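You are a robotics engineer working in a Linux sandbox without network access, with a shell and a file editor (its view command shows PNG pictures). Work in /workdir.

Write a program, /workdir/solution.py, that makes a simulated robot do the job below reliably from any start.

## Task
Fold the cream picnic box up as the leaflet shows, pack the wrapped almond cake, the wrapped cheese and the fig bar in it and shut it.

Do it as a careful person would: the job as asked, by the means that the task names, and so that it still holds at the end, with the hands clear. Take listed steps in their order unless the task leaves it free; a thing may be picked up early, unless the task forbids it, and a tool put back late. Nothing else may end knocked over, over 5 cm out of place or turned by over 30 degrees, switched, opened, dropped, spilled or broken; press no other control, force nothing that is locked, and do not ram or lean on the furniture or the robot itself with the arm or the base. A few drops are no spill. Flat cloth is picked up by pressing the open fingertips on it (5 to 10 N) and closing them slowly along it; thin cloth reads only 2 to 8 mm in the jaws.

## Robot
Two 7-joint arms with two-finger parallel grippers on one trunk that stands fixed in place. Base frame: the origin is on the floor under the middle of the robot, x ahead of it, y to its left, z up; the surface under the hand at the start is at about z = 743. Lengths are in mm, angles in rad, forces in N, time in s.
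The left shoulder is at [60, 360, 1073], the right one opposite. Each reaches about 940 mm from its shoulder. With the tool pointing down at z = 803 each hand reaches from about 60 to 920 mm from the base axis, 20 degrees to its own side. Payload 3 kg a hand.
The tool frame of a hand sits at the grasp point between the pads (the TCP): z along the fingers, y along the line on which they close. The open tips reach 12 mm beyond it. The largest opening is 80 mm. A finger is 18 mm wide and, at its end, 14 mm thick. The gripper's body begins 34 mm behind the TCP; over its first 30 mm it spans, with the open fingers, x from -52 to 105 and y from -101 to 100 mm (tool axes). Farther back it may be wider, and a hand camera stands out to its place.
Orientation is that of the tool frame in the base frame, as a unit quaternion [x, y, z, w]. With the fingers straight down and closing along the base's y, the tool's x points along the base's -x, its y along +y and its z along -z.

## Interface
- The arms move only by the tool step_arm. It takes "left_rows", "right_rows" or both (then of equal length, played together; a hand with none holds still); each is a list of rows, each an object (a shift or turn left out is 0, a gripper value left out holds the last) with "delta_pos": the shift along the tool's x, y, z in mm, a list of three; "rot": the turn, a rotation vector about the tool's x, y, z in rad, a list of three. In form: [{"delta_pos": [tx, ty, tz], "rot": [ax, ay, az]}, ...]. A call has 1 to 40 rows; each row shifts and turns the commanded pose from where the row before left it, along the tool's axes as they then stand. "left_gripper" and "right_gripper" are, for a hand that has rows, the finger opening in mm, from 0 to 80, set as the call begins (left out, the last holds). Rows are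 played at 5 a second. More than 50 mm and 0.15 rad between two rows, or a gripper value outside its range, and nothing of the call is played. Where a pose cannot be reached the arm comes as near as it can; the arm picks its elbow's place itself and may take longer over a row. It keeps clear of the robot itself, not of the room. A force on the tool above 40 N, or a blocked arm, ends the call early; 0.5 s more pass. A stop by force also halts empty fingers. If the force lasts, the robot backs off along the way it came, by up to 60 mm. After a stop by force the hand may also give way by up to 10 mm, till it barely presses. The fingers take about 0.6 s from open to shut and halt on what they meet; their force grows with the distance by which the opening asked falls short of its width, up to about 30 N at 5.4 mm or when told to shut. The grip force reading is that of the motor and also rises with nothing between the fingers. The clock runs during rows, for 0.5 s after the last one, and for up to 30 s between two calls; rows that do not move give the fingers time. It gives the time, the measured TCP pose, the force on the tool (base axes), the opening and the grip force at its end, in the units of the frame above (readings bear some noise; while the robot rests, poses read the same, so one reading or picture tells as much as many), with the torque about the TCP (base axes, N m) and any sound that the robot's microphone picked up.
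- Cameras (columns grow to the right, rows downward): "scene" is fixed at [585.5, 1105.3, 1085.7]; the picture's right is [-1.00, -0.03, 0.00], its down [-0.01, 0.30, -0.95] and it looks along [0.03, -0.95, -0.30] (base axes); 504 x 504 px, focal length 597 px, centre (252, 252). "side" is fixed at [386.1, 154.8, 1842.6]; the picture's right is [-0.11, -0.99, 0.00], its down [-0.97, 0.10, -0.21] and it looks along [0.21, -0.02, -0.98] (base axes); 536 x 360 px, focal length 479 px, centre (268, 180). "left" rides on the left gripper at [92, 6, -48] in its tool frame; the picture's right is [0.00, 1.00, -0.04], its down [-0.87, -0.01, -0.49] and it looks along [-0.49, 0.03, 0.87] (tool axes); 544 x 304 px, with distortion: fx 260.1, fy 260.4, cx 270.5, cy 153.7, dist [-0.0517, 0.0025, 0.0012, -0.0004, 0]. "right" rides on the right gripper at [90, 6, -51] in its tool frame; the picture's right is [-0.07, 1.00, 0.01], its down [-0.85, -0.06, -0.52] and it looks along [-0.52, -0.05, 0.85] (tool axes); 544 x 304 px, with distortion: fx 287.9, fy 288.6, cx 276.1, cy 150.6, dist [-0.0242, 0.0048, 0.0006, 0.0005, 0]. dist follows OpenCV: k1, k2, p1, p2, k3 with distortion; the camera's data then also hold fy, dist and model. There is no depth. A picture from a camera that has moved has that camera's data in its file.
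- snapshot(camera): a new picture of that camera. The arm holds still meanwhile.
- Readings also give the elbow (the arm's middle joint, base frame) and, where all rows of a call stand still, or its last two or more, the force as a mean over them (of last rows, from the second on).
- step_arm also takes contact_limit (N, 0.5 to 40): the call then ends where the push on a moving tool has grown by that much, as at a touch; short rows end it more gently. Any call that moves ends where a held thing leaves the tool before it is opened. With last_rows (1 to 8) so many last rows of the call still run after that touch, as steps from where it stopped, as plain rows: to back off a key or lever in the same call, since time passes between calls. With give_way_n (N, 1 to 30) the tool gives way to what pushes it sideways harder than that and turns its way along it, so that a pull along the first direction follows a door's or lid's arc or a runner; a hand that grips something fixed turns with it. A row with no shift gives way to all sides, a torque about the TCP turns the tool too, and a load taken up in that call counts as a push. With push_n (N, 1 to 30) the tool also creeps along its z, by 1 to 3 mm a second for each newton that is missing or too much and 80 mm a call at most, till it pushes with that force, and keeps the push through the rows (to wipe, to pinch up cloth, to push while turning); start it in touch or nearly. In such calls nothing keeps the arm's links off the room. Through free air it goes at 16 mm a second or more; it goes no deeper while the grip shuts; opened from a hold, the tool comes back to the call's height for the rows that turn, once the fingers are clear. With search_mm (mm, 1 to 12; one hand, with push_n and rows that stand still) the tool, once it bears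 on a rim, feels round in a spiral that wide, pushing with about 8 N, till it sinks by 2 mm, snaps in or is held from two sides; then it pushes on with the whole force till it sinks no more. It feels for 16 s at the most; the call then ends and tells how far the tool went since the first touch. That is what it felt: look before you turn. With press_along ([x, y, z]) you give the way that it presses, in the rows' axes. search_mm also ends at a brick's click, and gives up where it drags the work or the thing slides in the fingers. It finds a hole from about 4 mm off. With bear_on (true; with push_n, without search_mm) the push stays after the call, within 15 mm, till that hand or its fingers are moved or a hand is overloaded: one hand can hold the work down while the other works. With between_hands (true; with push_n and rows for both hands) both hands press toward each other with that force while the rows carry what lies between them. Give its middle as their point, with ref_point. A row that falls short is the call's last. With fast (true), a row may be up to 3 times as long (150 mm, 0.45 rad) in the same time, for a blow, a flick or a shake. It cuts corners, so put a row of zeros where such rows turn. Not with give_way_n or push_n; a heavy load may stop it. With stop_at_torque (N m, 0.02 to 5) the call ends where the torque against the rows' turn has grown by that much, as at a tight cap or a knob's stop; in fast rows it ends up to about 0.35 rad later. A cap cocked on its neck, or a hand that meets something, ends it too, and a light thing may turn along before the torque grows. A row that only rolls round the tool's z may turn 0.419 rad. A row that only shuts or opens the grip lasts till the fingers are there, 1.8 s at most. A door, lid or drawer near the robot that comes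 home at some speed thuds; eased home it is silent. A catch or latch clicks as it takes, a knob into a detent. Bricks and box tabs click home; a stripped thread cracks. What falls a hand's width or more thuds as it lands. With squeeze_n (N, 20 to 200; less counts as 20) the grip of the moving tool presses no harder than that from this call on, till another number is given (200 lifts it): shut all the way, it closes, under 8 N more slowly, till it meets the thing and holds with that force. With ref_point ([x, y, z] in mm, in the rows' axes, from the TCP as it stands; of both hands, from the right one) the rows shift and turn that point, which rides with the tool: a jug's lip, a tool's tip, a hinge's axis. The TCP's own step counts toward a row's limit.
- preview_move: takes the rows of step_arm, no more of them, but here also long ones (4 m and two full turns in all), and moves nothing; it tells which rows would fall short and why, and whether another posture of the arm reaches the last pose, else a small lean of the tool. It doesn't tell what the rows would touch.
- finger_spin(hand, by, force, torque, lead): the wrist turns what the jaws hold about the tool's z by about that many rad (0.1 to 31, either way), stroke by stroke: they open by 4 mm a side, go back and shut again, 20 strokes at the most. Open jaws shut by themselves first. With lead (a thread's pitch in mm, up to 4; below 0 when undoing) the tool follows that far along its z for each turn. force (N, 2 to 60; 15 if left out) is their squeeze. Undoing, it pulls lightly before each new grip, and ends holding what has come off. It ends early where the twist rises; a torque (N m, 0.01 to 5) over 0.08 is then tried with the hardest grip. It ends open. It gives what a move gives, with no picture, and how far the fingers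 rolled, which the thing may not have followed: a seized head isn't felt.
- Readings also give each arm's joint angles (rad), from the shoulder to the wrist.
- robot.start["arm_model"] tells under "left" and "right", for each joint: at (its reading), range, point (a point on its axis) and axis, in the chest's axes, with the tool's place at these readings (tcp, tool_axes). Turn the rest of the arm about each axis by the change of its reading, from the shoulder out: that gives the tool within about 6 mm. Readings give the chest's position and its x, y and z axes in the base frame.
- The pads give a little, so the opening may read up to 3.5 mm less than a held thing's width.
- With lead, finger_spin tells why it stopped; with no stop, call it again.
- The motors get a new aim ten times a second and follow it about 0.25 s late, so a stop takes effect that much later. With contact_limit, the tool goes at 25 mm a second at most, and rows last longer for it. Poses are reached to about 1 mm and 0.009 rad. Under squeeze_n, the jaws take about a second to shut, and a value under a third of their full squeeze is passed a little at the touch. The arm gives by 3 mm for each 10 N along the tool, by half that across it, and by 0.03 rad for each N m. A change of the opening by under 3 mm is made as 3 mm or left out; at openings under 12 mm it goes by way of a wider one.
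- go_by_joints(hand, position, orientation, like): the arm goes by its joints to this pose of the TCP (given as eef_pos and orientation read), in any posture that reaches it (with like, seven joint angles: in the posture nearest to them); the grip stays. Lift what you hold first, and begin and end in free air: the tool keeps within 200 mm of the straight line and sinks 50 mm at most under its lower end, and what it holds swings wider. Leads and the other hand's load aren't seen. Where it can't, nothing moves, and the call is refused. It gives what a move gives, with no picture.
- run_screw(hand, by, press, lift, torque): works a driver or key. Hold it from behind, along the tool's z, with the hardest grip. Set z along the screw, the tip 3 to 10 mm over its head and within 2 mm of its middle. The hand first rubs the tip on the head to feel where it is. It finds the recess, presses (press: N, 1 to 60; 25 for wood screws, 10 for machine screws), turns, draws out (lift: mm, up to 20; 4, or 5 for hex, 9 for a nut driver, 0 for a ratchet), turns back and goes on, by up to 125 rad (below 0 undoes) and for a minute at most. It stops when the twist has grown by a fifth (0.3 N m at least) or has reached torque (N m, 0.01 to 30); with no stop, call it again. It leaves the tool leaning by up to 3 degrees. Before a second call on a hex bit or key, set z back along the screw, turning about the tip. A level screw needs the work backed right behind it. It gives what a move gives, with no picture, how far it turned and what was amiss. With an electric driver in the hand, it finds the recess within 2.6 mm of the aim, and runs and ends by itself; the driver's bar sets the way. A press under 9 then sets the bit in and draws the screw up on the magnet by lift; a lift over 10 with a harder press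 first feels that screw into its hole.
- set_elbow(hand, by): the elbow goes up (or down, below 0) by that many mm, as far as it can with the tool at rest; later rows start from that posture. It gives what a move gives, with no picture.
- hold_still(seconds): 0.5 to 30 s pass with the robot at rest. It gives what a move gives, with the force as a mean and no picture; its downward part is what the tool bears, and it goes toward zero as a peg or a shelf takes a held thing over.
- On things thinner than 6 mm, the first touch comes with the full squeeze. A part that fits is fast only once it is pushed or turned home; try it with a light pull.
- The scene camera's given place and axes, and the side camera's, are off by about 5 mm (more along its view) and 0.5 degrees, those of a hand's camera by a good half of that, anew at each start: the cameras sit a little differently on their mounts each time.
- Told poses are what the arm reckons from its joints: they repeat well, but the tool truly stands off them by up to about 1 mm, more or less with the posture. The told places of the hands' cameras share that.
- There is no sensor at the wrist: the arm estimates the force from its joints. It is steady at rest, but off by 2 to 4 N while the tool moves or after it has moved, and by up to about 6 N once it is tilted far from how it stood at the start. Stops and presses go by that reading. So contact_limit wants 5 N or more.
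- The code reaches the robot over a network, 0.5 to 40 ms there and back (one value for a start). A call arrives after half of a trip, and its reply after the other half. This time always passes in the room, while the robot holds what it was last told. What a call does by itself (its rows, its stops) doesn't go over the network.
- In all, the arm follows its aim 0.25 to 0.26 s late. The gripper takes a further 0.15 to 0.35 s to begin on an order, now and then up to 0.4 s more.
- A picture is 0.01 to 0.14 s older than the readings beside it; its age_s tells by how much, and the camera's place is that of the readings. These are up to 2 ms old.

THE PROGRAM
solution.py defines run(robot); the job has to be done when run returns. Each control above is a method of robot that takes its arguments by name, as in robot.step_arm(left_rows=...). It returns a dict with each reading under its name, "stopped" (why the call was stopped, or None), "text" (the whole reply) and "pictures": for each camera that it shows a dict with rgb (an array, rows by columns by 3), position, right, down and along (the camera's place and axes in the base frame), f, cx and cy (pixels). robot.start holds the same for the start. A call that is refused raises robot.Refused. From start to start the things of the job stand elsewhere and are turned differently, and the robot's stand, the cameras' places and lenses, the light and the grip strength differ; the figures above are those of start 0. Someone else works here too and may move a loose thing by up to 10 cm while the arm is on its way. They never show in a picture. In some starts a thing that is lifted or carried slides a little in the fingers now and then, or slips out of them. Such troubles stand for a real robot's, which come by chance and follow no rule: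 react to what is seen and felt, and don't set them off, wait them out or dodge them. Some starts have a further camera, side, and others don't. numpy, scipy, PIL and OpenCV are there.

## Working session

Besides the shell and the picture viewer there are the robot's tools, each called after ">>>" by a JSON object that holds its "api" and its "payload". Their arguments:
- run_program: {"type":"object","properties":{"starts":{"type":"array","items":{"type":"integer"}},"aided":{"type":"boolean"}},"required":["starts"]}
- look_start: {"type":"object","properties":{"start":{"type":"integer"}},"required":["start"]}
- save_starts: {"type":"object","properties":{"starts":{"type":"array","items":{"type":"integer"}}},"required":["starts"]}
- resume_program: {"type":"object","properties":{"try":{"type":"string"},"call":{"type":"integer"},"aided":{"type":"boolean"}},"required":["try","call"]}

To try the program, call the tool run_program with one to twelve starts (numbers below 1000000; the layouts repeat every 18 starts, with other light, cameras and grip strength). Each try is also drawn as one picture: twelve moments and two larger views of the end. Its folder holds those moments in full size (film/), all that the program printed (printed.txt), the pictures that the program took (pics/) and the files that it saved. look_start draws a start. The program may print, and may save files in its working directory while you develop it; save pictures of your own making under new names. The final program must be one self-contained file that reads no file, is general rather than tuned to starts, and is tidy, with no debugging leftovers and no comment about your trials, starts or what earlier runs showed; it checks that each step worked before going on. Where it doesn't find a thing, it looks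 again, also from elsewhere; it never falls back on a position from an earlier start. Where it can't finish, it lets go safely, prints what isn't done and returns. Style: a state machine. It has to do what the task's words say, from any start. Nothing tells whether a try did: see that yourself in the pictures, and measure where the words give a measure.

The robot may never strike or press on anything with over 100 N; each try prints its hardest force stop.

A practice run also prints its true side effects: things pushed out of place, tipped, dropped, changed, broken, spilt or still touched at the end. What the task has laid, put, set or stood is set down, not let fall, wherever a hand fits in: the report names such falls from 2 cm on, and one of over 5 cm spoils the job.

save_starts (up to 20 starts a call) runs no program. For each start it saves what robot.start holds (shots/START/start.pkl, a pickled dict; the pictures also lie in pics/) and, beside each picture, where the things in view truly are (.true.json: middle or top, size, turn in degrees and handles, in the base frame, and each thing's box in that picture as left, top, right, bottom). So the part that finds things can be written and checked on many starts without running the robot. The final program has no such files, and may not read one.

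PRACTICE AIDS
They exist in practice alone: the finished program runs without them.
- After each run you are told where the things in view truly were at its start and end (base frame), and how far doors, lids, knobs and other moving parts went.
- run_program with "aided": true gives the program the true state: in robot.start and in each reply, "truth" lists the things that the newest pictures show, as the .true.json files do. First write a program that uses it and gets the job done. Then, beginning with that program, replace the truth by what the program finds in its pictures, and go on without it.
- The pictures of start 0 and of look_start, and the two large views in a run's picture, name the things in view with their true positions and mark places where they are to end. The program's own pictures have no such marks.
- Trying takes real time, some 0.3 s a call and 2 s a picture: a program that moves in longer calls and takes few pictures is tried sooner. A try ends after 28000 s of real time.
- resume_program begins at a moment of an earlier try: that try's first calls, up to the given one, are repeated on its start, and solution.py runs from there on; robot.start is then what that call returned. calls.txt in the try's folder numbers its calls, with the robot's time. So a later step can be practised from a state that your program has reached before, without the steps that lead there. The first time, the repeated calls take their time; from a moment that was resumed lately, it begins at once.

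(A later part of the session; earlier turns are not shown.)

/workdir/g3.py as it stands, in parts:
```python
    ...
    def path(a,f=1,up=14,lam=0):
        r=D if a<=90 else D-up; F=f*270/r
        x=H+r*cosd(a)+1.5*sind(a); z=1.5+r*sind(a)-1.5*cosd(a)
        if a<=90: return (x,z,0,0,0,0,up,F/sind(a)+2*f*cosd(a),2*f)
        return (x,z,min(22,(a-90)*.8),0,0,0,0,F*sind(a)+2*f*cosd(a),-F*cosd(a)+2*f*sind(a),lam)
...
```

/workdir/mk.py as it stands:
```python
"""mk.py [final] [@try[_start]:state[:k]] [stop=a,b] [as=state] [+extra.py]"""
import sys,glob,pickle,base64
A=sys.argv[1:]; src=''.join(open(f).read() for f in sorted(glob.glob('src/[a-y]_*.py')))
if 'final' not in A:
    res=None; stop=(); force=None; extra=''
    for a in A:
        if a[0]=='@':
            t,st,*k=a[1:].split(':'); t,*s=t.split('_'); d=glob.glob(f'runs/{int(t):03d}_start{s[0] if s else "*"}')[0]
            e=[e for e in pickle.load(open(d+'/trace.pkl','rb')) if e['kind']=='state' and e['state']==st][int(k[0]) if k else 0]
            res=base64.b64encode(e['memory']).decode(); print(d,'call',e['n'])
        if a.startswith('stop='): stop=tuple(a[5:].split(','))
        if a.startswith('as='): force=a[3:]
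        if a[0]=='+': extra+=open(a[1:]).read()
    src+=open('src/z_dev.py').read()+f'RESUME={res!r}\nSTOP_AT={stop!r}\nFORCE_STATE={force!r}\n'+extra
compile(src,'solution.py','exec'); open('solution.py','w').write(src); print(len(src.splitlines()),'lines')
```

>>> {"api": "resume_program", "payload": {"try": "091_start36004", "call": 444}}

```text
start 36004: the program ran to its end; ended at 994 s after 232 calls; force stops 0; side effects: none; picture: runs/093_start36004/film.png
truly, at the start (base frame, mm): cream picnic box middle [516.0, 189.0, 735.0], turned 22.0 degrees; wrapped almond cake middle [623.0, -272.0, 755.0], turned 115.0 degrees; cream picnic box inside top [515.0, 191.0, 737.0], turned 22.0 degrees; wrapped cheese middle [594.0, -185.0, 754.0], turned 20.0 degrees; fig bar middle [540.0, -117.0, 754.0], turned 28.0 degrees; picnic serving board middle [586.0, -198.0, 739.0], turned -153.0 degrees; cream picnic box back wall middle [467.0, 307.0, 735.0], turned to -0.0 degrees (shut 90.0, open 0.0); cream picnic box right back ear middle [581.0, 353.0, 735.0], turned to 0.0 degrees (shut 90.0, open 0.0); cream picnic box right side middle [629.0, 236.0, 735.0], turned to 0.0 degrees (shut 90.0, open 0.0); cream picnic box left back ear middle [355.0, 261.0, 735.0], turned to 0.0 degrees (shut 90.0, open 0.0); cream picnic box left side middle [403.0, 143.0, 735.0], turned to 0.0 degrees (shut 90.0, open 0.0); cream picnic box lid middle [421.0, 420.0, 735.0], turned to 0.0 degrees (shut 90.0, open 0.0); cream picnic box front wall middle [564.0, 72.0, 735.0], turned to -0.0 degrees (shut 90.0, open 0.0); cream picnic box right lid wing middle [524.0, 466.0, 735.0], turned to 0.0 degrees (shut 90.0, open 0.0); cream picnic box right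 front ear middle [677.0, 118.0, 735.0], turned to -0.0 degrees (shut 90.0, open 0.0); picnic box leaflet middle [830.0, 338.0, 866.0], turned -78.0 degrees
truly, at the end (base frame, mm): cream picnic box middle [578.0, 145.0, 735.0], turned 34.0 degrees; wrapped almond cake middle [533.0, 151.0, 747.0], turned 124.0 degrees; cream picnic box inside top [577.0, 146.0, 737.0], turned 34.0 degrees; wrapped cheese middle [596.0, 188.0, 746.0], turned -56.0 degrees; fig bar middle [624.0, 116.0, 746.0], turned 34.0 degrees; cream picnic box wall top middle [633.0, 63.0, 787.0], turned to 78.9 degrees (shut 90.0, open 0.0); cream picnic box front wall middle [635.0, 60.0, 761.0], turned to 89.6 degrees (shut 90.0, open 0.0); cream picnic box back wall middle [521.0, 230.0, 761.0], turned to 87.5 degrees (shut 90.0, open 0.0); cream picnic box inner wall middle [631.0, 66.0, 762.0], turned to 100.2 degrees (shut 90.0, open 0.0); cream picnic box lid flap middle [628.0, 70.0, 765.0], turned to 87.1 degrees (shut 90.0, open 0.0); cream picnic box right front ear middle [689.0, 101.0, 761.0], turned to 89.6 degrees (shut 90.0, open 0.0); cream picnic box left back ear middle [467.0, 189.0, 761.0], turned to 89.7 degrees (shut 90.0, open 0.0); cream picnic box right back ear middle [580.0, 265.0, 761.0], turned to 89.4 degrees (shut 90.0, open 0.0); cream picnic box left front ear middle [577.0, 26.0, 761.0], turned to 89.6 degrees (shut 90.0, open 0.0); cream picnic box lid middle [574.0, 151.0, 786.0], turned to 92.6 degrees (shut 90.0, open 0.0); cream picnic box left lid wing middle [500.0, 97.0, 766.0], turned to 90.5 degrees (shut 90.0, open 0.0)
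truly, parts that move: cream picnic box back wall turns from 90 (shut) to 0 (open) degrees: -0 at the start, -1.3 to 90.6 on the way, 87.5 at the end; cream picnic box right back ear turns from 90 (shut) to 0 (open) degrees: 0 at the start, 0 to 162.4 on the way, 89.4 at the end; cream picnic box right side turns from 90 (shut) to 0 (open) degrees: 0 at the start, 0 to 133.5 on the way, 89.3 at the end; cream picnic box left back ear turns from 90 (shut) to 0 (open) degrees: 0 at the start, 0 to 161.4 on the way, 89.7 at the end; cream picnic box left side turns from 90 (shut) to 0 (open) degrees: 0 at the start, 0 to 132.7 on the way, 89.3 at the end; cream picnic box lid turns from 90 (shut) to 0 (open) degrees: 0 at the start, -5.4 to 92.6 on the way, 92.6 at the end; cream picnic box front wall turns from 90 (shut) to 0 (open) degrees: -0 at the start, -0.5 to 90.6 on the way, 89.6 at the end; cream picnic box right lid wing turns from 90 (shut) to 0 (open) degrees: 0 at the start, 0 to 156.3 on the way, 89.8 at the end
cheese turn -90 room {'cheese': 5} size 39.9 65.7 gap 66.4 force 2.5
set down: lag 0.8 [0.6, 0.0, -0.4]
fig bar turn 0 room {'fig bar': 5} size 101.6 31.9 gap 32.8 force 2.5
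set down: lag 0.0 [0.5, 0.0, 0.3]
```

```bash
cd /workdir; python3 - <<'EOF'
import glob,os
from PIL import Image
import numpy as np
r="runs/093_start36004"
names=[os.path.basename(p) for p in sorted(glob.glob(f"{r}/pics/*.png")) if not os.path.basename(p).startswith("000")]
names=[n for n in names if int(n[:3])>486] or names
i=[k for k,n in enumerate(names) if "scene" in n][0]; print(names[i:i+4])
Image.fromarray(np.hstack([np.array(Image.open(f"{r}/pics/{n}").convert("RGB")) for n in names[i+1:i+3]])).save("v/room2.png")
EOF
```

```text
['586_scene.png', '588_right.png', '593_right.png', '596_right.png']
```

View /workdir/v/room2.png

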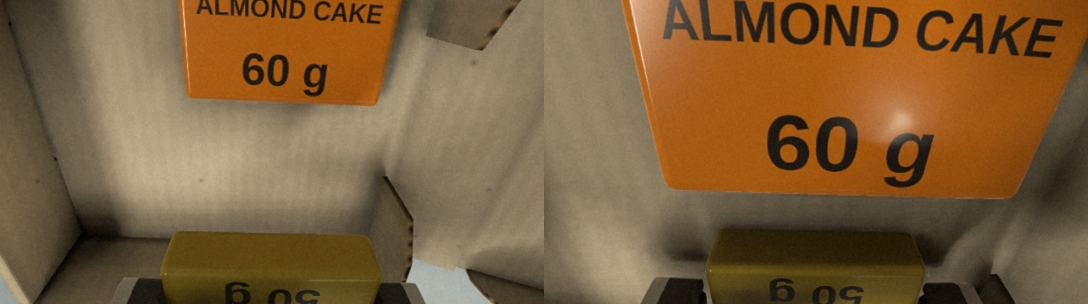

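```bash
cd /workdir && python3 mk.py final && awk 'length>120' solution.py; grep -n "pickle\|open(\|base64\|truth" solution.py; cp solution.py final_094.py; diff final_089.py solution.py | grep '^>'
```

```text
1505 lines
>     """A wrapped food: its frame (on its underside) and size as some views show them, and where to grip it.
> 
>     The jaws close across its width; for a grip by its ends, length and width change places."""
>     def __init__(self, name, views, casts, table, by_ends=False):
>         length, width, height = self.usual_size = np.take(USUAL_SIZE[name], (1, 0, 2) if by_ends else (0, 1, 2))
>         self.name, self.casts, self.views, self.offset, self.turn = name, casts, [], 0, -90 if by_ends else 0
>         self.frame = Frame(frame.origin, wrap(frame.yaw + self.turn, 35, 180))
>         self.length, self.width, _ = stretched(self.name, self.usual_size, self.stretch)
>         return np.maximum((self.length + 2, self.width + 2), self.usual_size[:2]) / 2
> SLOTS = {CAKE: (-34, 32, 90), CHEESE: (38, 28, 90), FIG_BAR: (22, -47, 0)}     # (x, y, yaw) in the tray
>         """Find the next food. One that lies too close to another for the fingers waits for a later turn, unless it
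>         is short enough to be taken by its ends."""
>         neighbours = [food for food in foods.values() if food.found]
>         if self.food.choose_grip(neighbours) < 2 and self.food.length < 75:
>             by_ends = Food(name, views, self.casts, table, by_ends=True)
>             if by_ends.found and by_ends.choose_grip(neighbours) >= 2:
>                 self.food = by_ends
>         self.room[name] = self.food.choose_grip(neighbours)
>         slot = Frame(self.box.world((x, y, CARD)), self.box.yaw + yaw + food.turn)
```

>>> {"api": "run_program", "payload": {"starts": [45005,45016,45008,45004,45017,45000,45003,45007,45009,45011,45013,45015]}}

```text
start 45005: the program ran to its end; ended at 883 s after 565 calls; force stops 0; side effects: none; picture: runs/094_start45005/film.png
truly, at the start (base frame, mm): cream picnic box middle [572.0, 84.0, 740.0], turned 5.0 degrees; wrapped almond cake middle [694.0, -378.0, 759.0], turned 104.0 degrees; cream picnic box inside top [572.0, 85.0, 741.0], turned 5.0 degrees; wrapped cheese middle [599.0, -372.0, 758.0], turned -83.0 degrees; fig bar middle [537.0, -355.0, 758.0], turned 90.0 degrees; cream picnic box right side middle [694.0, 94.0, 740.0], turned to 0.0 degrees (shut 90.0, open 0.0); cream picnic box right front ear middle [705.0, -33.0, 740.0], turned to -0.0 degrees (shut 90.0, open 0.0); picnic box leaflet middle [924.0, 21.0, 871.0], turned -104.0 degrees; cream picnic box front wall middle [583.0, -43.0, 740.0], turned to -0.0 degrees (shut 90.0, open 0.0); cream picnic box wall top middle [586.0, -72.0, 740.0], turned to -0.0 degrees (shut 90.0, open 0.0); cream picnic box right back ear middle [682.0, 220.0, 740.0], turned to 0.0 degrees (shut 90.0, open 0.0); cream picnic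 box inner wall middle [588.0, -100.0, 740.0], turned to 0.0 degrees (shut 90.0, open 0.0); picnic serving board middle [618.0, -367.0, 744.0], turned -88.0 degrees; cream picnic box back wall middle [561.0, 210.0, 740.0], turned to -0.0 degrees (shut 90.0, open 0.0); cream picnic box left side middle [450.0, 73.0, 740.0], turned to 0.0 degrees (shut 90.0, open 0.0); cream picnic box left front ear middle [462.0, -54.0, 740.0], turned to -0.0 degrees (shut 90.0, open 0.0)
truly, at the end (base frame, mm): cream picnic box middle [577.0, 147.0, 740.0], turned 34.0 degrees; wrapped almond cake middle [532.0, 154.0, 752.0], turned 124.0 degrees; cream picnic box inside top [576.0, 148.0, 741.0], turned 34.0 degrees; wrapped cheese middle [594.0, 190.0, 750.0], turned -56.0 degrees; fig bar middle [621.0, 120.0, 750.0], turned 35.0 degrees; cream picnic box wall top middle [632.0, 65.0, 792.0], turned to 80.6 degrees (shut 90.0, open 0.0); cream picnic box front wall middle [634.0, 62.0, 766.0], turned to 89.5 degrees (shut 90.0, open 0.0); cream picnic box back wall middle [519.0, 232.0, 766.0], turned to 87.6 degrees (shut 90.0, open 0.0); cream picnic box inner wall middle [630.0, 68.0, 767.0], turned to 98.5 degrees (shut 90.0, open 0.0); cream picnic box lid flap middle [627.0, 72.0, 768.0], turned to 86.9 degrees (shut 90.0, open 0.0); cream picnic box right front ear middle [688.0, 103.0, 766.0], turned to 89.6 degrees (shut 90.0, open 0.0); cream picnic box right back ear middle [578.0, 267.0, 766.0], turned to 89.7 degrees (shut 90.0, open 0.0); cream picnic box left front ear middle [576.0, 28.0, 766.0], turned to 89.6 degrees (shut 90.0, open 0.0); cream picnic box left back ear middle [465.0, 190.0, 766.0], turned to 89.7 degrees (shut 90.0, open 0.0); cream picnic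 box lid middle [573.0, 153.0, 790.0], turned to 92.8 degrees (shut 90.0, open 0.0); picnic box leaflet middle [924.0, 21.0, 871.0], turned -104.0 degrees
truly, parts that move: cream picnic box right side turns from 90 (shut) to 0 (open) degrees: 0 at the start, 0 to 134 on the way, 89.3 at the end; cream picnic box right front ear turns from 90 (shut) to 0 (open) degrees: -0 at the start, -0.3 to 130.9 on the way, 89.6 at the end; cream picnic box front wall turns from 90 (shut) to 0 (open) degrees: -0 at the start, -0.6 to 90.8 on the way, 89.5 at the end; cream picnic box wall top turns from 90 (shut) to 0 (open) degrees: -0 at the start, -0 to 97.5 on the way, 80.6 at the end; cream picnic box right back ear turns from 90 (shut) to 0 (open) degrees: 0 at the start, 0 to 160.1 on the way, 89.7 at the end; cream picnic box inner wall turns from 90 (shut) to 0 (open) degrees: 0 at the start, 0 to 109.9 on the way, 98.5 at the end; cream picnic box back wall turns from 90 (shut) to 0 (open) degrees: -0 at the start, -1.3 to 90.5 on the way, 87.6 at the end; cream picnic box left side turns from 90 (shut) to 0 (open) degrees: 0 at the start, 0 to 134.2 on the way, 89.3 at the end

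start 45016: the program ran to its end; ended at 891 s after 569 calls; force stops 0; side effects: none; picture: runs/094_start45016/film.png
truly, at the start (base frame, mm): cream picnic box middle [630.0, 238.0, 744.0], turned -27.0 degrees; wrapped almond cake middle [569.0, -249.0, 764.0], turned -129.0 degrees; cream picnic box inside top [630.0, 240.0, 745.0], turned -27.0 degrees; wrapped cheese middle [597.0, -168.0, 762.0], turned -15.0 degrees; fig bar middle [611.0, -111.0, 762.0], turned 174.0 degrees; cream picnic box left side middle [520.0, 293.0, 744.0], turned to 0.0 degrees (shut 90.0, open 0.0); cream picnic box front wall middle [573.0, 124.0, 744.0], turned to -0.0 degrees (shut 90.0, open 0.0); cream picnic box back wall middle [687.0, 352.0, 744.0], turned to -0.0 degrees (shut 90.0, open 0.0); cream picnic box right side middle [739.0, 183.0, 744.0], turned to 0.0 degrees (shut 90.0, open 0.0); cream picnic box wall top middle [560.0, 98.0, 744.0], turned to -0.0 degrees (shut 90.0, open 0.0); cream picnic box left front ear middle [464.0, 179.0, 744.0], turned to -0.0 degrees (shut 90.0, open 0.0); cream picnic box left back ear middle [577.0, 406.0, 744.0], turned to 0.0 degrees (shut 90.0, open 0.0); cream picnic box inner wall middle [547.0, 73.0, 744.0], turned to 0.0 degrees (shut 90.0, open 0.0); cream picnic box right front ear middle [682.0, 69.0, 744.0], turned to -0.0 degrees (shut 90.0, open 0.0); cream picnic box right back ear middle [795.0, 297.0, 744.0], turned to 0.0 degrees (shut 90.0, open 0.0); picnic serving board middle [597.0, -168.0, 748.0], turned 165.0 degrees
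truly, at the end (base frame, mm): cream picnic box middle [576.0, 143.0, 744.0], turned 31.0 degrees; wrapped almond cake middle [532.0, 148.0, 756.0], turned -59.0 degrees; wrapped cheese middle [596.0, 182.0, 754.0], turned -59.0 degrees; fig bar middle [622.0, 110.0, 753.0], turned -149.0 degrees; cream picnic box wall top middle [628.0, 59.0, 795.0], turned to 79.7 degrees (shut 90.0, open 0.0); cream picnic box front wall middle [629.0, 56.0, 769.0], turned to 89.5 degrees (shut 90.0, open 0.0); cream picnic box inner wall middle [626.0, 62.0, 771.0], turned to 99.3 degrees (shut 90.0, open 0.0); cream picnic box lid flap middle [623.0, 66.0, 772.0], turned to 86.8 degrees (shut 90.0, open 0.0); cream picnic box back wall middle [523.0, 231.0, 769.0], turned to 87.6 degrees (shut 90.0, open 0.0); cream picnic box left front ear middle [570.0, 24.0, 770.0], turned to 89.6 degrees (shut 90.0, open 0.0); cream picnic box left back ear middle [467.0, 192.0, 770.0], turned to 89.7 degrees (shut 90.0, open 0.0); cream picnic box right back ear middle [584.0, 263.0, 770.0], turned to 89.7 degrees (shut 90.0, open 0.0); cream picnic box lid middle [573.0, 149.0, 794.0], turned to 92.9 degrees (shut 90.0, open 0.0); picnic serving board middle [597.0, -168.0, 748.0], turned 165.0 degrees; cream picnic box right lid wing middle [653.0, 194.0, 774.0], turned to 89.7 degrees (shut 90.0, open 0.0); cream picnic box left lid wing middle [496.0, 99.0, 774.0], turned to 90.0 degrees (shut 90.0, open 0.0)
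truly, parts that move: cream picnic box left side turns from 90 (shut) to 0 (open) degrees: 0 at the start, 0 to 133 on the way, 89.3 at the end; cream picnic box front wall turns from 90 (shut) to 0 (open) degrees: -0 at the start, -0 to 90.7 on the way, 89.5 at the end; cream picnic box back wall turns from 90 (shut) to 0 (open) degrees: -0 at the start, -2.9 to 90.6 on the way, 87.6 at the end; cream picnic box right side turns from 90 (shut) to 0 (open) degrees: 0 at the start, 0 to 134.2 on the way, 89.3 at the end; cream picnic box wall top turns from 90 (shut) to 0 (open) degrees: -0 at the start, -0 to 97.1 on the way, 79.7 at the end; cream picnic box left front ear turns from 90 (shut) to 0 (open) degrees: -0 at the start, -0.2 to 125.2 on the way, 89.6 at the end; cream picnic box left back ear turns from 90 (shut) to 0 (open) degrees: 0 at the start, 0 to 160.2 on the way, 89.7 at the end; cream picnic box inner wall turns from 90 (shut) to 0 (open) degrees: 0 at the start, 0 to 110.5 on the way, 99.3 at the end

start 45008: the program ran to its end; ended at 927 s after 614 calls; force stops 0; side effects: none; picture: runs/094_start45008/film.png
truly, at the start (base frame, mm): cream picnic box middle [568.0, 99.0, 734.0], turned 54.0 degrees; wrapped almond cake middle [467.0, -218.0, 755.0], turned 70.0 degrees; cream picnic box inside top [567.0, 100.0, 735.0], turned 54.0 degrees; wrapped cheese middle [536.0, -253.0, 753.0], turned 157.0 degrees; fig bar middle [605.0, -256.0, 752.0], turned 101.0 degrees; cream picnic box right side middle [641.0, 197.0, 734.0], turned to 0.0 degrees (shut 90.0, open 0.0); cream picnic box back wall middle [466.0, 175.0, 734.0], turned to -0.0 degrees (shut 90.0, open 0.0); cream picnic box right back ear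 middle [539.0, 272.0, 734.0], turned to 0.0 degrees (shut 90.0, open 0.0); cream picnic box front wall middle [670.0, 23.0, 734.0], turned to -0.0 degrees (shut 90.0, open 0.0); cream picnic box right front ear middle [743.0, 121.0, 734.0], turned to -0.0 degrees (shut 90.0, open 0.0); cream picnic box left side middle [495.0, 1.0, 734.0], turned to 0.0 degrees (shut 90.0, open 0.0); cream picnic box left back ear middle [393.0, 76.0, 734.0], turned to 0.0 degrees (shut 90.0, open 0.0); cream picnic box lid middle [367.0, 247.0, 734.0], turned to 0.0 degrees (shut 90.0, open 0.0); cream picnic box right lid wing middle [431.0, 339.0, 734.0], turned to 0.0 degrees (shut 90.0, open 0.0); cream picnic box wall top middle [693.0, 6.0, 734.0], turned to -0.0 degrees (shut 90.0, open 0.0); cream picnic box inner wall middle [716.0, -11.0, 734.0], turned to 0.0 degrees (shut 90.0, open 0.0)
truly, at the end (base frame, mm): cream picnic box middle [580.0, 148.0, 734.0], turned 33.0 degrees; wrapped almond cake middle [535.0, 156.0, 746.0], turned 123.0 degrees; wrapped cheese middle [598.0, 191.0, 744.0], turned -57.0 degrees; fig bar middle [626.0, 120.0, 743.0], turned 33.0 degrees; cream picnic box wall top middle [634.0, 65.0, 785.0], turned to 80.6 degrees (shut 90.0, open 0.0); cream picnic box front wall middle [636.0, 62.0, 759.0], turned to 89.5 degrees (shut 90.0, open 0.0); cream picnic box inner wall middle [632.0, 68.0, 761.0], turned to 98.5 degrees (shut 90.0, open 0.0); cream picnic box back wall middle [524.0, 234.0, 759.0], turned to 87.6 degrees (shut 90.0, open 0.0); cream picnic box lid flap middle [629.0, 72.0, 762.0], turned to 86.7 degrees (shut 90.0, open 0.0); cream picnic box left front ear middle [577.0, 28.0, 760.0], turned to 89.6 degrees (shut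 90.0, open 0.0); cream picnic box right front ear middle [690.0, 102.0, 760.0], turned to 89.6 degrees (shut 90.0, open 0.0); cream picnic box left back ear middle [469.0, 193.0, 760.0], turned to 89.7 degrees (shut 90.0, open 0.0); cream picnic box lid middle [576.0, 154.0, 784.0], turned to 93.0 degrees (shut 90.0, open 0.0); cream picnic box right lid wing middle [655.0, 201.0, 764.0], turned to 91.4 degrees (shut 90.0, open 0.0); cream picnic box left lid wing middle [501.0, 101.0, 764.0], turned to 90.5 degrees (shut 90.0, open 0.0); cream picnic box left side middle [499.0, 95.0, 759.0], turned to 89.4 degrees (shut 90.0, open 0.0)
truly, parts that move: cream picnic box right side turns from 90 (shut) to 0 (open) degrees: 0 at the start, 0 to 135.5 on the way, 89.4 at the end; cream picnic box back wall turns from 90 (shut) to 0 (open) degrees: -0 at the start, -1.5 to 90.5 on the way, 87.6 at the end; cream picnic box right back ear turns from 90 (shut) to 0 (open) degrees: 0 at the start, -1.5 to 159.5 on the way, 89.7 at the end; cream picnic box front wall turns from 90 (shut) to 0 (open) degrees: -0 at the start, -0 to 90.6 on the way, 89.5 at the end; cream picnic box right front ear turns from 90 (shut) to 0 (open) degrees: -0 at the start, -1.5 to 131.8 on the way, 89.6 at the end; cream picnic box left side turns from 90 (shut) to 0 (open) degrees: 0 at the start, 0 to 131.8 on the way, 89.4 at the end; cream picnic box left back ear turns from 90 (shut) to 0 (open) degrees: 0 at the start, 0 to 164.7 on the way, 89.7 at the end; cream picnic box lid turns from 90 (shut) to 0 (open) degrees: 0 at the start, -5.5 to 93 on the way, 93 at the end
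The almond cake has been moved.

start 45004: the program ran to its end; ended at 838 s after 535 calls; force stops 0; side effects: none; picture: runs/094_start45004/film.png
truly, at the start (base frame, mm): cream picnic box middle [516.0, 189.0, 735.0], turned 22.0 degrees; wrapped almond cake middle [623.0, -272.0, 755.0], turned 115.0 degrees; cream picnic box inside top [515.0, 191.0, 737.0], turned 22.0 degrees; wrapped cheese middle [594.0, -185.0, 754.0], turned 20.0 degrees; fig bar middle [540.0, -117.0, 754.0], turned 28.0 degrees; cream picnic box right side middle [629.0, 236.0, 735.0], turned to 0.0 degrees (shut 90.0, open 0.0); cream picnic box back wall middle [467.0, 307.0, 735.0], turned to -0.0 degrees (shut 90.0, open 0.0); cream picnic box right back ear middle [581.0, 353.0, 735.0], turned to 0.0 degrees (shut 90.0, open 0.0); cream picnic box front wall middle [564.0, 72.0, 735.0], turned to -0.0 degrees (shut 90.0, open 0.0); cream picnic box right front ear middle [677.0, 118.0, 735.0], turned to -0.0 degrees (shut 90.0, open 0.0); cream picnic box left side middle [403.0, 143.0, 735.0], turned to 0.0 degrees (shut 90.0, open 0.0); cream picnic box wall top middle [575.0, 45.0, 735.0], turned to -0.0 degrees (shut 90.0, open 0.0); cream picnic box left back ear middle [355.0, 261.0, 735.0], turned to 0.0 degrees (shut 90.0, open 0.0); cream picnic box inner wall middle [586.0, 19.0, 735.0], turned to 0.0 degrees (shut 90.0, open 0.0); picnic serving board middle [586.0, -198.0, 739.0], turned -153.0 degrees; picnic box leaflet middle [830.0, 338.0, 866.0], turned -78.0 degrees
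truly, at the end (base frame, mm): cream picnic box middle [578.0, 145.0, 735.0], turned 33.0 degrees; wrapped almond cake middle [531.0, 153.0, 747.0], turned 124.0 degrees; wrapped cheese middle [595.0, 187.0, 746.0], turned 124.0 degrees; fig bar middle [623.0, 116.0, 746.0], turned 34.0 degrees; cream picnic box wall top middle [632.0, 63.0, 787.0], turned to 80.0 degrees (shut 90.0, open 0.0); cream picnic box front wall middle [634.0, 60.0, 761.0], turned to 89.5 degrees (shut 90.0, open 0.0); cream picnic box inner wall middle [630.0, 66.0, 762.0], turned to 99.1 degrees (shut 90.0, open 0.0); cream picnic box lid flap middle [628.0, 70.0, 763.0], turned to 86.7 degrees (shut 90.0, open 0.0); cream picnic box back wall middle [521.0, 231.0, 761.0], turned to 87.6 degrees (shut 90.0, open 0.0); cream picnic box left front ear middle [576.0, 26.0, 761.0], turned to 89.6 degrees (shut 90.0, open 0.0); cream picnic box right back ear middle [581.0, 265.0, 761.0], turned to 89.6 degrees (shut 90.0, open 0.0); cream picnic box right front ear middle [688.0, 100.0, 761.0], turned to 89.6 degrees (shut 90.0, open 0.0); cream picnic box left back ear middle [467.0, 190.0, 761.0], turned to 89.7 degrees (shut 90.0, open 0.0); cream picnic box lid middle [574.0, 151.0, 785.0], turned to 93.0 degrees (shut 90.0, open 0.0); cream picnic box right lid wing middle [653.0, 199.0, 765.0], turned to 90.0 degrees (shut 90.0, open 0.0); cream picnic box left lid wing middle [499.0, 97.0, 765.0], turned to 88.2 degrees (shut 90.0, open 0.0)
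truly, parts that move: cream picnic box right side turns from 90 (shut) to 0 (open) degrees: 0 at the start, 0 to 134.2 on the way, 89.4 at the end; cream picnic box back wall turns from 90 (shut) to 0 (open) degrees: -0 at the start, -1.3 to 90.5 on the way, 87.6 at the end; cream picnic box right back ear turns from 90 (shut) to 0 (open) degrees: 0 at the start, 0 to 159.8 on the way, 89.6 at the end; cream picnic box front wall turns from 90 (shut) to 0 (open) degrees: -0 at the start, -0.1 to 91.2 on the way, 89.5 at the end; cream picnic box right front ear turns from 90 (shut) to 0 (open) degrees: -0 at the start, -0.3 to 129.9 on the way, 89.6 at the end; cream picnic box left side turns from 90 (shut) to 0 (open) degrees: 0 at the start, 0 to 133.6 on the way, 89.4 at the end; cream picnic box wall top turns from 90 (shut) to 0 (open) degrees: -0 at the start, -0 to 97.8 on the way, 80 at the end; cream picnic box left back ear turns from 90 (shut) to 0 (open) degrees: 0 at the start, 0 to 160.2 on the way, 89.7 at the end

start 45017: the program ran to its end; ended at 892 s after 580 calls; force stops 0; side effects: none; picture: runs/094_start45017/film.png
truly, at the start (base frame, mm): cream picnic box middle [499.0, 102.0, 745.0], turned 29.0 degrees; wrapped almond cake middle [771.0, -287.0, 766.0], turned 87.0 degrees; cream picnic box inside top [498.0, 103.0, 747.0], turned 29.0 degrees; wrapped cheese middle [701.0, -257.0, 764.0], turned 98.0 degrees; fig bar middle [628.0, -272.0, 764.0], turned 82.0 degrees; picnic box leaflet middle [855.0, 137.0, 876.0], turned -88.0 degrees; cream picnic box right side middle [606.0, 161.0, 745.0], turned to 0.0 degrees (shut 90.0, open 0.0); cream picnic box right front ear middle [668.0, 50.0, 745.0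], turned to -0.0 degrees (shut 90.0, open 0.0); cream picnic box right back ear middle [544.0, 272.0, 745.0], turned to 0.0 degrees (shut 90.0, open 0.0); picnic serving board middle [689.0, -265.0, 749.0], turned -102.0 degrees; cream picnic box front wall middle [561.0, -9.0, 745.0], turned to -0.0 degrees (shut 90.0, open 0.0); cream picnic box wall top middle [575.0, -35.0, 745.0], turned to -0.0 degrees (shut 90.0, open 0.0); cream picnic box back wall middle [437.0, 213.0, 745.0], turned to -0.0 degrees (shut 90.0, open 0.0); cream picnic box inner wall middle [589.0, -59.0, 745.0], turned to 0.0 degrees (shut 90.0, open 0.0); cream picnic box right lid wing middle [474.0, 377.0, 745.0], turned to 0.0 degrees (shut 90.0, open 0.0); cream picnic box left side middle [392.0, 42.0, 745.0], turned to 0.0 degrees (shut 90.0, open 0.0)
truly, at the end (base frame, mm): cream picnic box middle [575.0, 150.0, 745.0], turned 33.0 degrees; wrapped almond cake middle [530.0, 158.0, 757.0], turned 123.0 degrees; cream picnic box inside top [574.0, 151.0, 747.0], turned 33.0 degrees; wrapped cheese middle [593.0, 193.0, 755.0], turned 123.0 degrees; fig bar middle [622.0, 122.0, 755.0], turned 34.0 degrees; cream picnic box wall top middle [629.0, 68.0, 797.0], turned to 79.5 degrees (shut 90.0, open 0.0); cream picnic box front wall middle [631.0, 65.0, 771.0], turned to 89.5 degrees (shut 90.0, open 0.0); cream picnic box back wall middle [518.0, 236.0, 771.0], turned to 87.6 degrees (shut 90.0, open 0.0); cream picnic box inner wall middle [627.0, 71.0, 772.0], turned to 99.5 degrees (shut 90.0, open 0.0); cream picnic box lid flap middle [625.0, 75.0, 773.0], turned to 86.7 degrees (shut 90.0, open 0.0); cream picnic box left front ear middle [573.0, 31.0, 771.0], turned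 to 89.6 degrees (shut 90.0, open 0.0); cream picnic box left back ear middle [464.0, 195.0, 771.0], turned to 89.7 degrees (shut 90.0, open 0.0); cream picnic box right back ear middle [578.0, 270.0, 771.0], turned to 89.6 degrees (shut 90.0, open 0.0); cream picnic box right front ear middle [685.0, 105.0, 771.0], turned to 89.6 degrees (shut 90.0, open 0.0); cream picnic box lid middle [571.0, 156.0, 795.0], turned to 93.1 degrees (shut 90.0, open 0.0); picnic box leaflet middle [855.0, 137.0, 876.0], turned -88.0 degrees
truly, parts that move: cream picnic box right side turns from 90 (shut) to 0 (open) degrees: 0 at the start, 0 to 134.9 on the way, 89.4 at the end; cream picnic box right front ear turns from 90 (shut) to 0 (open) degrees: -0 at the start, -0.9 to 131.3 on the way, 89.6 at the end; cream picnic box right back ear turns from 90 (shut) to 0 (open) degrees: 0 at the start, -0.9 to 157.5 on the way, 89.6 at the end; cream picnic box front wall turns from 90 (shut) to 0 (open) degrees: -0 at the start, -0.4 to 91.2 on the way, 89.5 at the end; cream picnic box wall top turns from 90 (shut) to 0 (open) degrees: -0 at the start, -0 to 97.8 on the way, 79.5 at the end; cream picnic box back wall turns from 90 (shut) to 0 (open) degrees: -0 at the start, -1.2 to 90.5 on the way, 87.6 at the end; cream picnic box inner wall turns from 90 (shut) to 0 (open) degrees: 0 at the start, 0 to 112.6 on the way, 99.5 at the end; cream picnic box right lid wing turns from 90 (shut) to 0 (open) degrees: 0 at the start, 0 to 156.8 on the way, 90.1 at the end
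The almond cake has been moved.

start 45000: the program ran to its end; ended at 850 s after 524 calls; force stops 0; side effects: none; picture: runs/094_start45000/film.png
truly, at the start (base frame, mm): cream picnic box middle [586.0, 234.0, 744.0], turned 11.0 degrees; wrapped almond cake middle [550.0, -223.0, 764.0], turned -33.0 degrees; cream picnic box inside top [586.0, 235.0, 746.0], turned 11.0 degrees; wrapped cheese middle [589.0, -130.0, 763.0], turned -19.0 degrees; fig bar middle [636.0, -75.0, 762.0], turned -31.0 degrees; picnic serving board middle [594.0, -148.0, 748.0], turned 143.0 degrees; cream picnic box left back ear middle [442.0, 335.0, 744.0], turned to 0.0 degrees (shut 90.0, open 0.0); cream picnic box left side middle [466.0, 210.0, 744.0], turned to 0.0 degrees (shut 90.0, open 0.0); cream picnic box back wall middle [562.0, 359.0, 744.0], turned to -0.0 degrees (shut 90.0, open 0.0); cream picnic box left lid wing middle [428.0, 460.0, 744.0], turned to 0.0 degrees (shut 90.0, open 0.0); cream picnic box lid middle [539.0, 478.0, 744.0], turned to 0.0 degrees (shut 90.0, open 0.0); cream picnic box right back ear middle [682.0, 381.0, 744.0], turned to 0.0 degrees (shut 90.0, open 0.0); cream picnic box left front ear middle [491.0, 85.0, 744.0], turned to -0.0 degrees (shut 90.0, open 0.0); cream picnic box right side middle [706.0, 257.0, 744.0], turned to 0.0 degrees (shut 90.0, open 0.0); cream picnic box front wall middle [611.0, 109.0, 744.0], turned to -0.0 degrees (shut 90.0, open 0.0); cream picnic box inner wall middle [622.0, 52.0, 744.0], turned to 0.0 degrees (shut 90.0, open 0.0)
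truly, at the end (base frame, mm): cream picnic box middle [576.0, 148.0, 744.0], turned 32.0 degrees; wrapped almond cake middle [532.0, 156.0, 756.0], turned 122.0 degrees; cream picnic box inside top [575.0, 149.0, 746.0], turned 32.0 degrees; wrapped cheese middle [595.0, 191.0, 755.0], turned 122.0 degrees; fig bar middle [619.0, 118.0, 754.0], turned 32.0 degrees; cream picnic box wall top middle [628.0, 64.0, 796.0], turned to 78.3 degrees (shut 90.0, open 0.0); cream picnic box back wall middle [522.0, 235.0, 770.0], turned to 87.6 degrees (shut 90.0, open 0.0); cream picnic box front wall middle [630.0, 61.0, 770.0], turned to 89.6 degrees (shut 90.0, open 0.0); cream picnic box left back ear middle [466.0, 195.0, 770.0], turned to 89.7 degrees (shut 90.0, open 0.0); cream picnic box inner wall middle [626.0, 67.0, 772.0], turned to 100.7 degrees (shut 90.0, open 0.0); cream picnic box lid flap middle [624.0, 71.0, 772.0], turned to 86.7 degrees (shut 90.0, open 0.0); cream picnic box right front ear middle [686.0, 100.0, 770.0], turned to 89.6 degrees (shut 90.0, open 0.0); cream picnic box right back ear middle [582.0, 267.0, 770.0], turned to 89.6 degrees (shut 90.0, open 0.0); cream picnic box left front ear middle [571.0, 29.0, 770.0], turned to 89.6 degrees (shut 90.0, open 0.0); cream picnic box lid middle [572.0, 154.0, 794.0], turned to 93.0 degrees (shut 90.0, open 0.0); cream picnic box left lid wing middle [496.0, 103.0, 774.0], turned to 90.8 degrees (shut 90.0, open 0.0)
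truly, parts that move: cream picnic box left back ear turns from 90 (shut) to 0 (open) degrees: 0 at the start, 0 to 160.8 on the way, 89.7 at the end; cream picnic box left side turns from 90 (shut) to 0 (open) degrees: 0 at the start, 0 to 134 on the way, 89.4 at the end; cream picnic box back wall turns from 90 (shut) to 0 (open) degrees: -0 at the start, -1.2 to 90.5 on the way, 87.6 at the end; cream picnic box left lid wing turns from 90 (shut) to 0 (open) degrees: 0 at the start, 0 to 158 on the way, 90.8 at the end; cream picnic box lid turns from 90 (shut) to 0 (open) degrees: 0 at the start, -5.4 to 93 on the way, 93 at the end; cream picnic box right back ear turns from 90 (shut) to 0 (open) degrees: 0 at the start, -0.8 to 162.3 on the way, 89.6 at the end; cream picnic box left front ear turns from 90 (shut) to 0 (open) degrees: -0 at the start, -0.3 to 128.2 on the way, 89.6 at the end; cream picnic box right side turns from 90 (shut) to 0 (open) degrees: 0 at the start, 0 to 134.9 on the way, 89.4 at the end

start 45003: the program ran to its end; ended at 824 s after 525 calls; force stops 0; side effects: none; picture: runs/094_start45003/film.png
truly, at the start (base frame, mm): cream picnic box middle [482.0, 213.0, 741.0], turned 6.0 degrees; wrapped almond cake middle [440.0, -116.0, 760.0], turned -125.0 degrees; cream picnic box inside top [482.0, 214.0, 742.0], turned 6.0 degrees; wrapped cheese middle [520.0, -169.0, 758.0], turned -46.0 degrees; fig bar middle [561.0, -233.0, 757.0], turned -134.0 degrees; cream picnic box right side middle [603.0, 225.0, 741.0], turned to 0.0 degrees (shut 90.0, open 0.0); picnic serving board middle [510.0, -172.0, 744.0], turned 50.0 degrees; cream picnic box right back ear middle [590.0, 351.0, 741.0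], turned to 0.0 degrees (shut 90.0, open 0.0); cream picnic box right front ear middle [616.0, 98.0, 741.0], turned to -0.0 degrees (shut 90.0, open 0.0); picnic box leaflet middle [819.0, 355.0, 872.0], turned -70.0 degrees; cream picnic box back wall middle [469.0, 339.0, 741.0], turned to -0.0 degrees (shut 90.0, open 0.0); cream picnic box front wall middle [495.0, 86.0, 741.0], turned to -0.0 degrees (shut 90.0, open 0.0); cream picnic box wall top middle [498.0, 57.0, 741.0], turned to -0.0 degrees (shut 90.0, open 0.0); cream picnic box inner wall middle [500.0, 29.0, 741.0], turned to 0.0 degrees (shut 90.0, open 0.0); cream picnic box left side middle [360.0, 200.0, 741.0], turned to 0.0 degrees (shut 90.0, open 0.0); cream picnic box right lid wing middle [568.0, 475.0, 741.0], turned to 0.0 degrees (shut 90.0, open 0.0)
truly, at the end (base frame, mm): cream picnic box middle [577.0, 141.0, 741.0], turned 32.0 degrees; wrapped almond cake middle [532.0, 149.0, 753.0], turned -58.0 degrees; wrapped cheese middle [595.0, 183.0, 751.0], turned 122.0 degrees; fig bar middle [619.0, 109.0, 750.0], turned -148.0 degrees; cream picnic box wall top middle [630.0, 57.0, 792.0], turned to 78.8 degrees (shut 90.0, open 0.0); cream picnic box back wall middle [522.0, 228.0, 766.0], turned to 87.6 degrees (shut 90.0, open 0.0); cream picnic box front wall middle [632.0, 55.0, 766.0], turned to 89.6 degrees (shut 90.0, open 0.0); cream picnic box inner wall middle [628.0, 61.0, 768.0], turned to 100.2 degrees (shut 90.0, open 0.0); cream picnic box lid flap middle [625.0, 64.0, 768.0], turned to 86.7 degrees (shut 90.0, open 0.0); cream picnic box right front ear middle [687.0, 93.0, 766.0], turned to 89.6 degrees (shut 90.0, open 0.0); cream picnic box left front ear middle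 [573.0, 21.0, 766.0], turned to 89.6 degrees (shut 90.0, open 0.0); cream picnic box lid middle [573.0, 147.0, 790.0], turned to 93.1 degrees (shut 90.0, open 0.0); cream picnic box right lid wing middle [652.0, 193.0, 770.0], turned to 91.8 degrees (shut 90.0, open 0.0); cream picnic box left lid wing middle [498.0, 95.0, 770.0], turned to 91.5 degrees (shut 90.0, open 0.0); cream picnic box right side middle [659.0, 192.0, 766.0], turned to 89.4 degrees (shut 90.0, open 0.0); cream picnic box left side middle [495.0, 89.0, 766.0], turned to 89.4 degrees (shut 90.0, open 0.0)
truly, parts that move: cream picnic box right side turns from 90 (shut) to 0 (open) degrees: 0 at the start, 0 to 134.3 on the way, 89.4 at the end; cream picnic box right back ear turns from 90 (shut) to 0 (open) degrees: 0 at the start, -0.1 to 162.2 on the way, 89.8 at the end; cream picnic box right front ear turns from 90 (shut) to 0 (open) degrees: -0 at the start, -0.4 to 131.7 on the way, 89.6 at the end; cream picnic box back wall turns from 90 (shut) to 0 (open) degrees: -0 at the start, -1 to 90.6 on the way, 87.6 at the end; cream picnic box front wall turns from 90 (shut) to 0 (open) degrees: -0 at the start, -0.5 to 90.8 on the way, 89.6 at the end; cream picnic box wall top turns from 90 (shut) to 0 (open) degrees: -0 at the start, -0 to 97.2 on the way, 78.8 at the end; cream picnic box inner wall turns from 90 (shut) to 0 (open) degrees: 0 at the start, 0 to 112.9 on the way, 100.2 at the end; cream picnic box left side turns from 90 (shut) to 0 (open) degrees: 0 at the start, 0 to 132.4 on the way, 89.4 at the end

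start 45007: the program ran to its end; ended at 883 s after 575 calls; force stops 0; side effects: none; picture: runs/094_start45007/film.png
truly, at the start (base frame, mm): cream picnic box middle [533.0, 279.0, 743.0], turned 11.0 degrees; wrapped almond cake middle [710.0, -35.0, 762.0], turned -173.0 degrees; cream picnic box inside top [532.0, 281.0, 744.0], turned 11.0 degrees; wrapped cheese middle [749.0, -134.0, 761.0], turned -37.0 degrees; fig bar middle [773.0, -204.0, 761.0], turned 40.0 degrees; cream picnic box back wall middle [509.0, 404.0, 743.0], turned to -0.0 degrees (shut 90.0, open 0.0); cream picnic box left side middle [413.0, 257.0, 743.0], turned to 0.0 degrees (shut 90.0, open 0.0); cream picnic box right side middle [653.0, 301.0, 743.0], turned to 0.0 degrees (shut 90.0, open 0.0); cream picnic box left back ear middle [390.0, 381.0, 743.0], turned to 0.0 degrees (shut 90.0, open 0.0); cream picnic box right back ear middle [629.0, 426.0, 743.0], turned to 0.0 degrees (shut 90.0, open 0.0); cream picnic box front wall middle [556.0, 154.0, 743.0], turned to -0.0 degrees (shut 90.0, open 0.0); cream picnic box wall top middle [561.0, 126.0, 743.0], turned to -0.0 degrees (shut 90.0, open 0.0); cream picnic box left front ear middle [436.0, 132.0, 743.0], turned to -0.0 degrees (shut 90.0, open 0.0); cream picnic box lid middle [487.0, 524.0, 743.0], turned to 0.0 degrees (shut 90.0, open 0.0); cream picnic box right front ear middle [676.0, 176.0, 743.0], turned to -0.0 degrees (shut 90.0, open 0.0); picnic serving board middle [756.0, -118.0, 747.0], turned 29.0 degrees
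truly, at the end (base frame, mm): cream picnic box middle [573.0, 146.0, 743.0], turned 33.0 degrees; wrapped almond cake middle [527.0, 154.0, 755.0], turned -57.0 degrees; cream picnic box inside top [572.0, 148.0, 744.0], turned 33.0 degrees; wrapped cheese middle [591.0, 189.0, 754.0], turned 123.0 degrees; fig bar middle [619.0, 117.0, 753.0], turned 33.0 degrees; cream picnic box wall top middle [627.0, 63.0, 794.0], turned to 78.0 degrees (shut 90.0, open 0.0); cream picnic box front wall middle [629.0, 61.0, 768.0], turned to 89.6 degrees (shut 90.0, open 0.0); cream picnic box inner wall middle [625.0, 67.0, 770.0], turned to 101.0 degrees (shut 90.0, open 0.0); cream picnic box back wall middle [518.0, 232.0, 768.0], turned to 87.6 degrees (shut 90.0, open 0.0); cream picnic box lid flap middle [622.0, 70.0, 771.0], turned to 86.9 degrees (shut 90.0, open 0.0); cream picnic box left back ear middle [463.0, 192.0, 769.0], turned to 89.7 degrees (shut 90.0, open 0.0); cream picnic box left front ear middle [570.0, 27.0, 769.0], turned to 89.6 degrees (shut 90.0, open 0.0); cream picnic box right front ear middle [684.0, 100.0, 769.0], turned to 89.6 degrees (shut 90.0, open 0.0); cream picnic box right back ear middle [577.0, 266.0, 769.0], turned to 89.6 degrees (shut 90.0, open 0.0); picnic serving board middle [756.0, -118.0, 747.0], turned 29.0 degrees; cream picnic box lid middle [570.0, 152.0, 793.0], turned to 92.8 degrees (shut 90.0, open 0.0)
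truly, parts that move: cream picnic box back wall turns from 90 (shut) to 0 (open) degrees: -0 at the start, -1.6 to 90.5 on the way, 87.6 at the end; cream picnic box left side turns from 90 (shut) to 0 (open) degrees: 0 at the start, 0 to 130.9 on the way, 89.3 at the end; cream picnic box right side turns from 90 (shut) to 0 (open) degrees: 0 at the start, 0 to 133.8 on the way, 89.3 at the end; cream picnic box left back ear turns from 90 (shut) to 0 (open) degrees: 0 at the start, 0 to 158.4 on the way, 89.7 at the end; cream picnic box right back ear turns from 90 (shut) to 0 (open) degrees: 0 at the start, 0 to 164.8 on the way, 89.6 at the end; cream picnic box front wall turns from 90 (shut) to 0 (open) degrees: -0 at the start, -0 to 90.9 on the way, 89.6 at the end; cream picnic box wall top turns from 90 (shut) to 0 (open) degrees: -0 at the start, -0 to 97.2 on the way, 78 at the end; cream picnic box left front ear turns from 90 (shut) to 0 (open) degrees: -0 at the start, -0 to 128.3 on the way, 89.6 at the end
The almond cake has been moved.

start 45009: the program ran to its end; ended at 854 s after 546 calls; force stops 0; side effects: none; picture: runs/094_start45009/film.png
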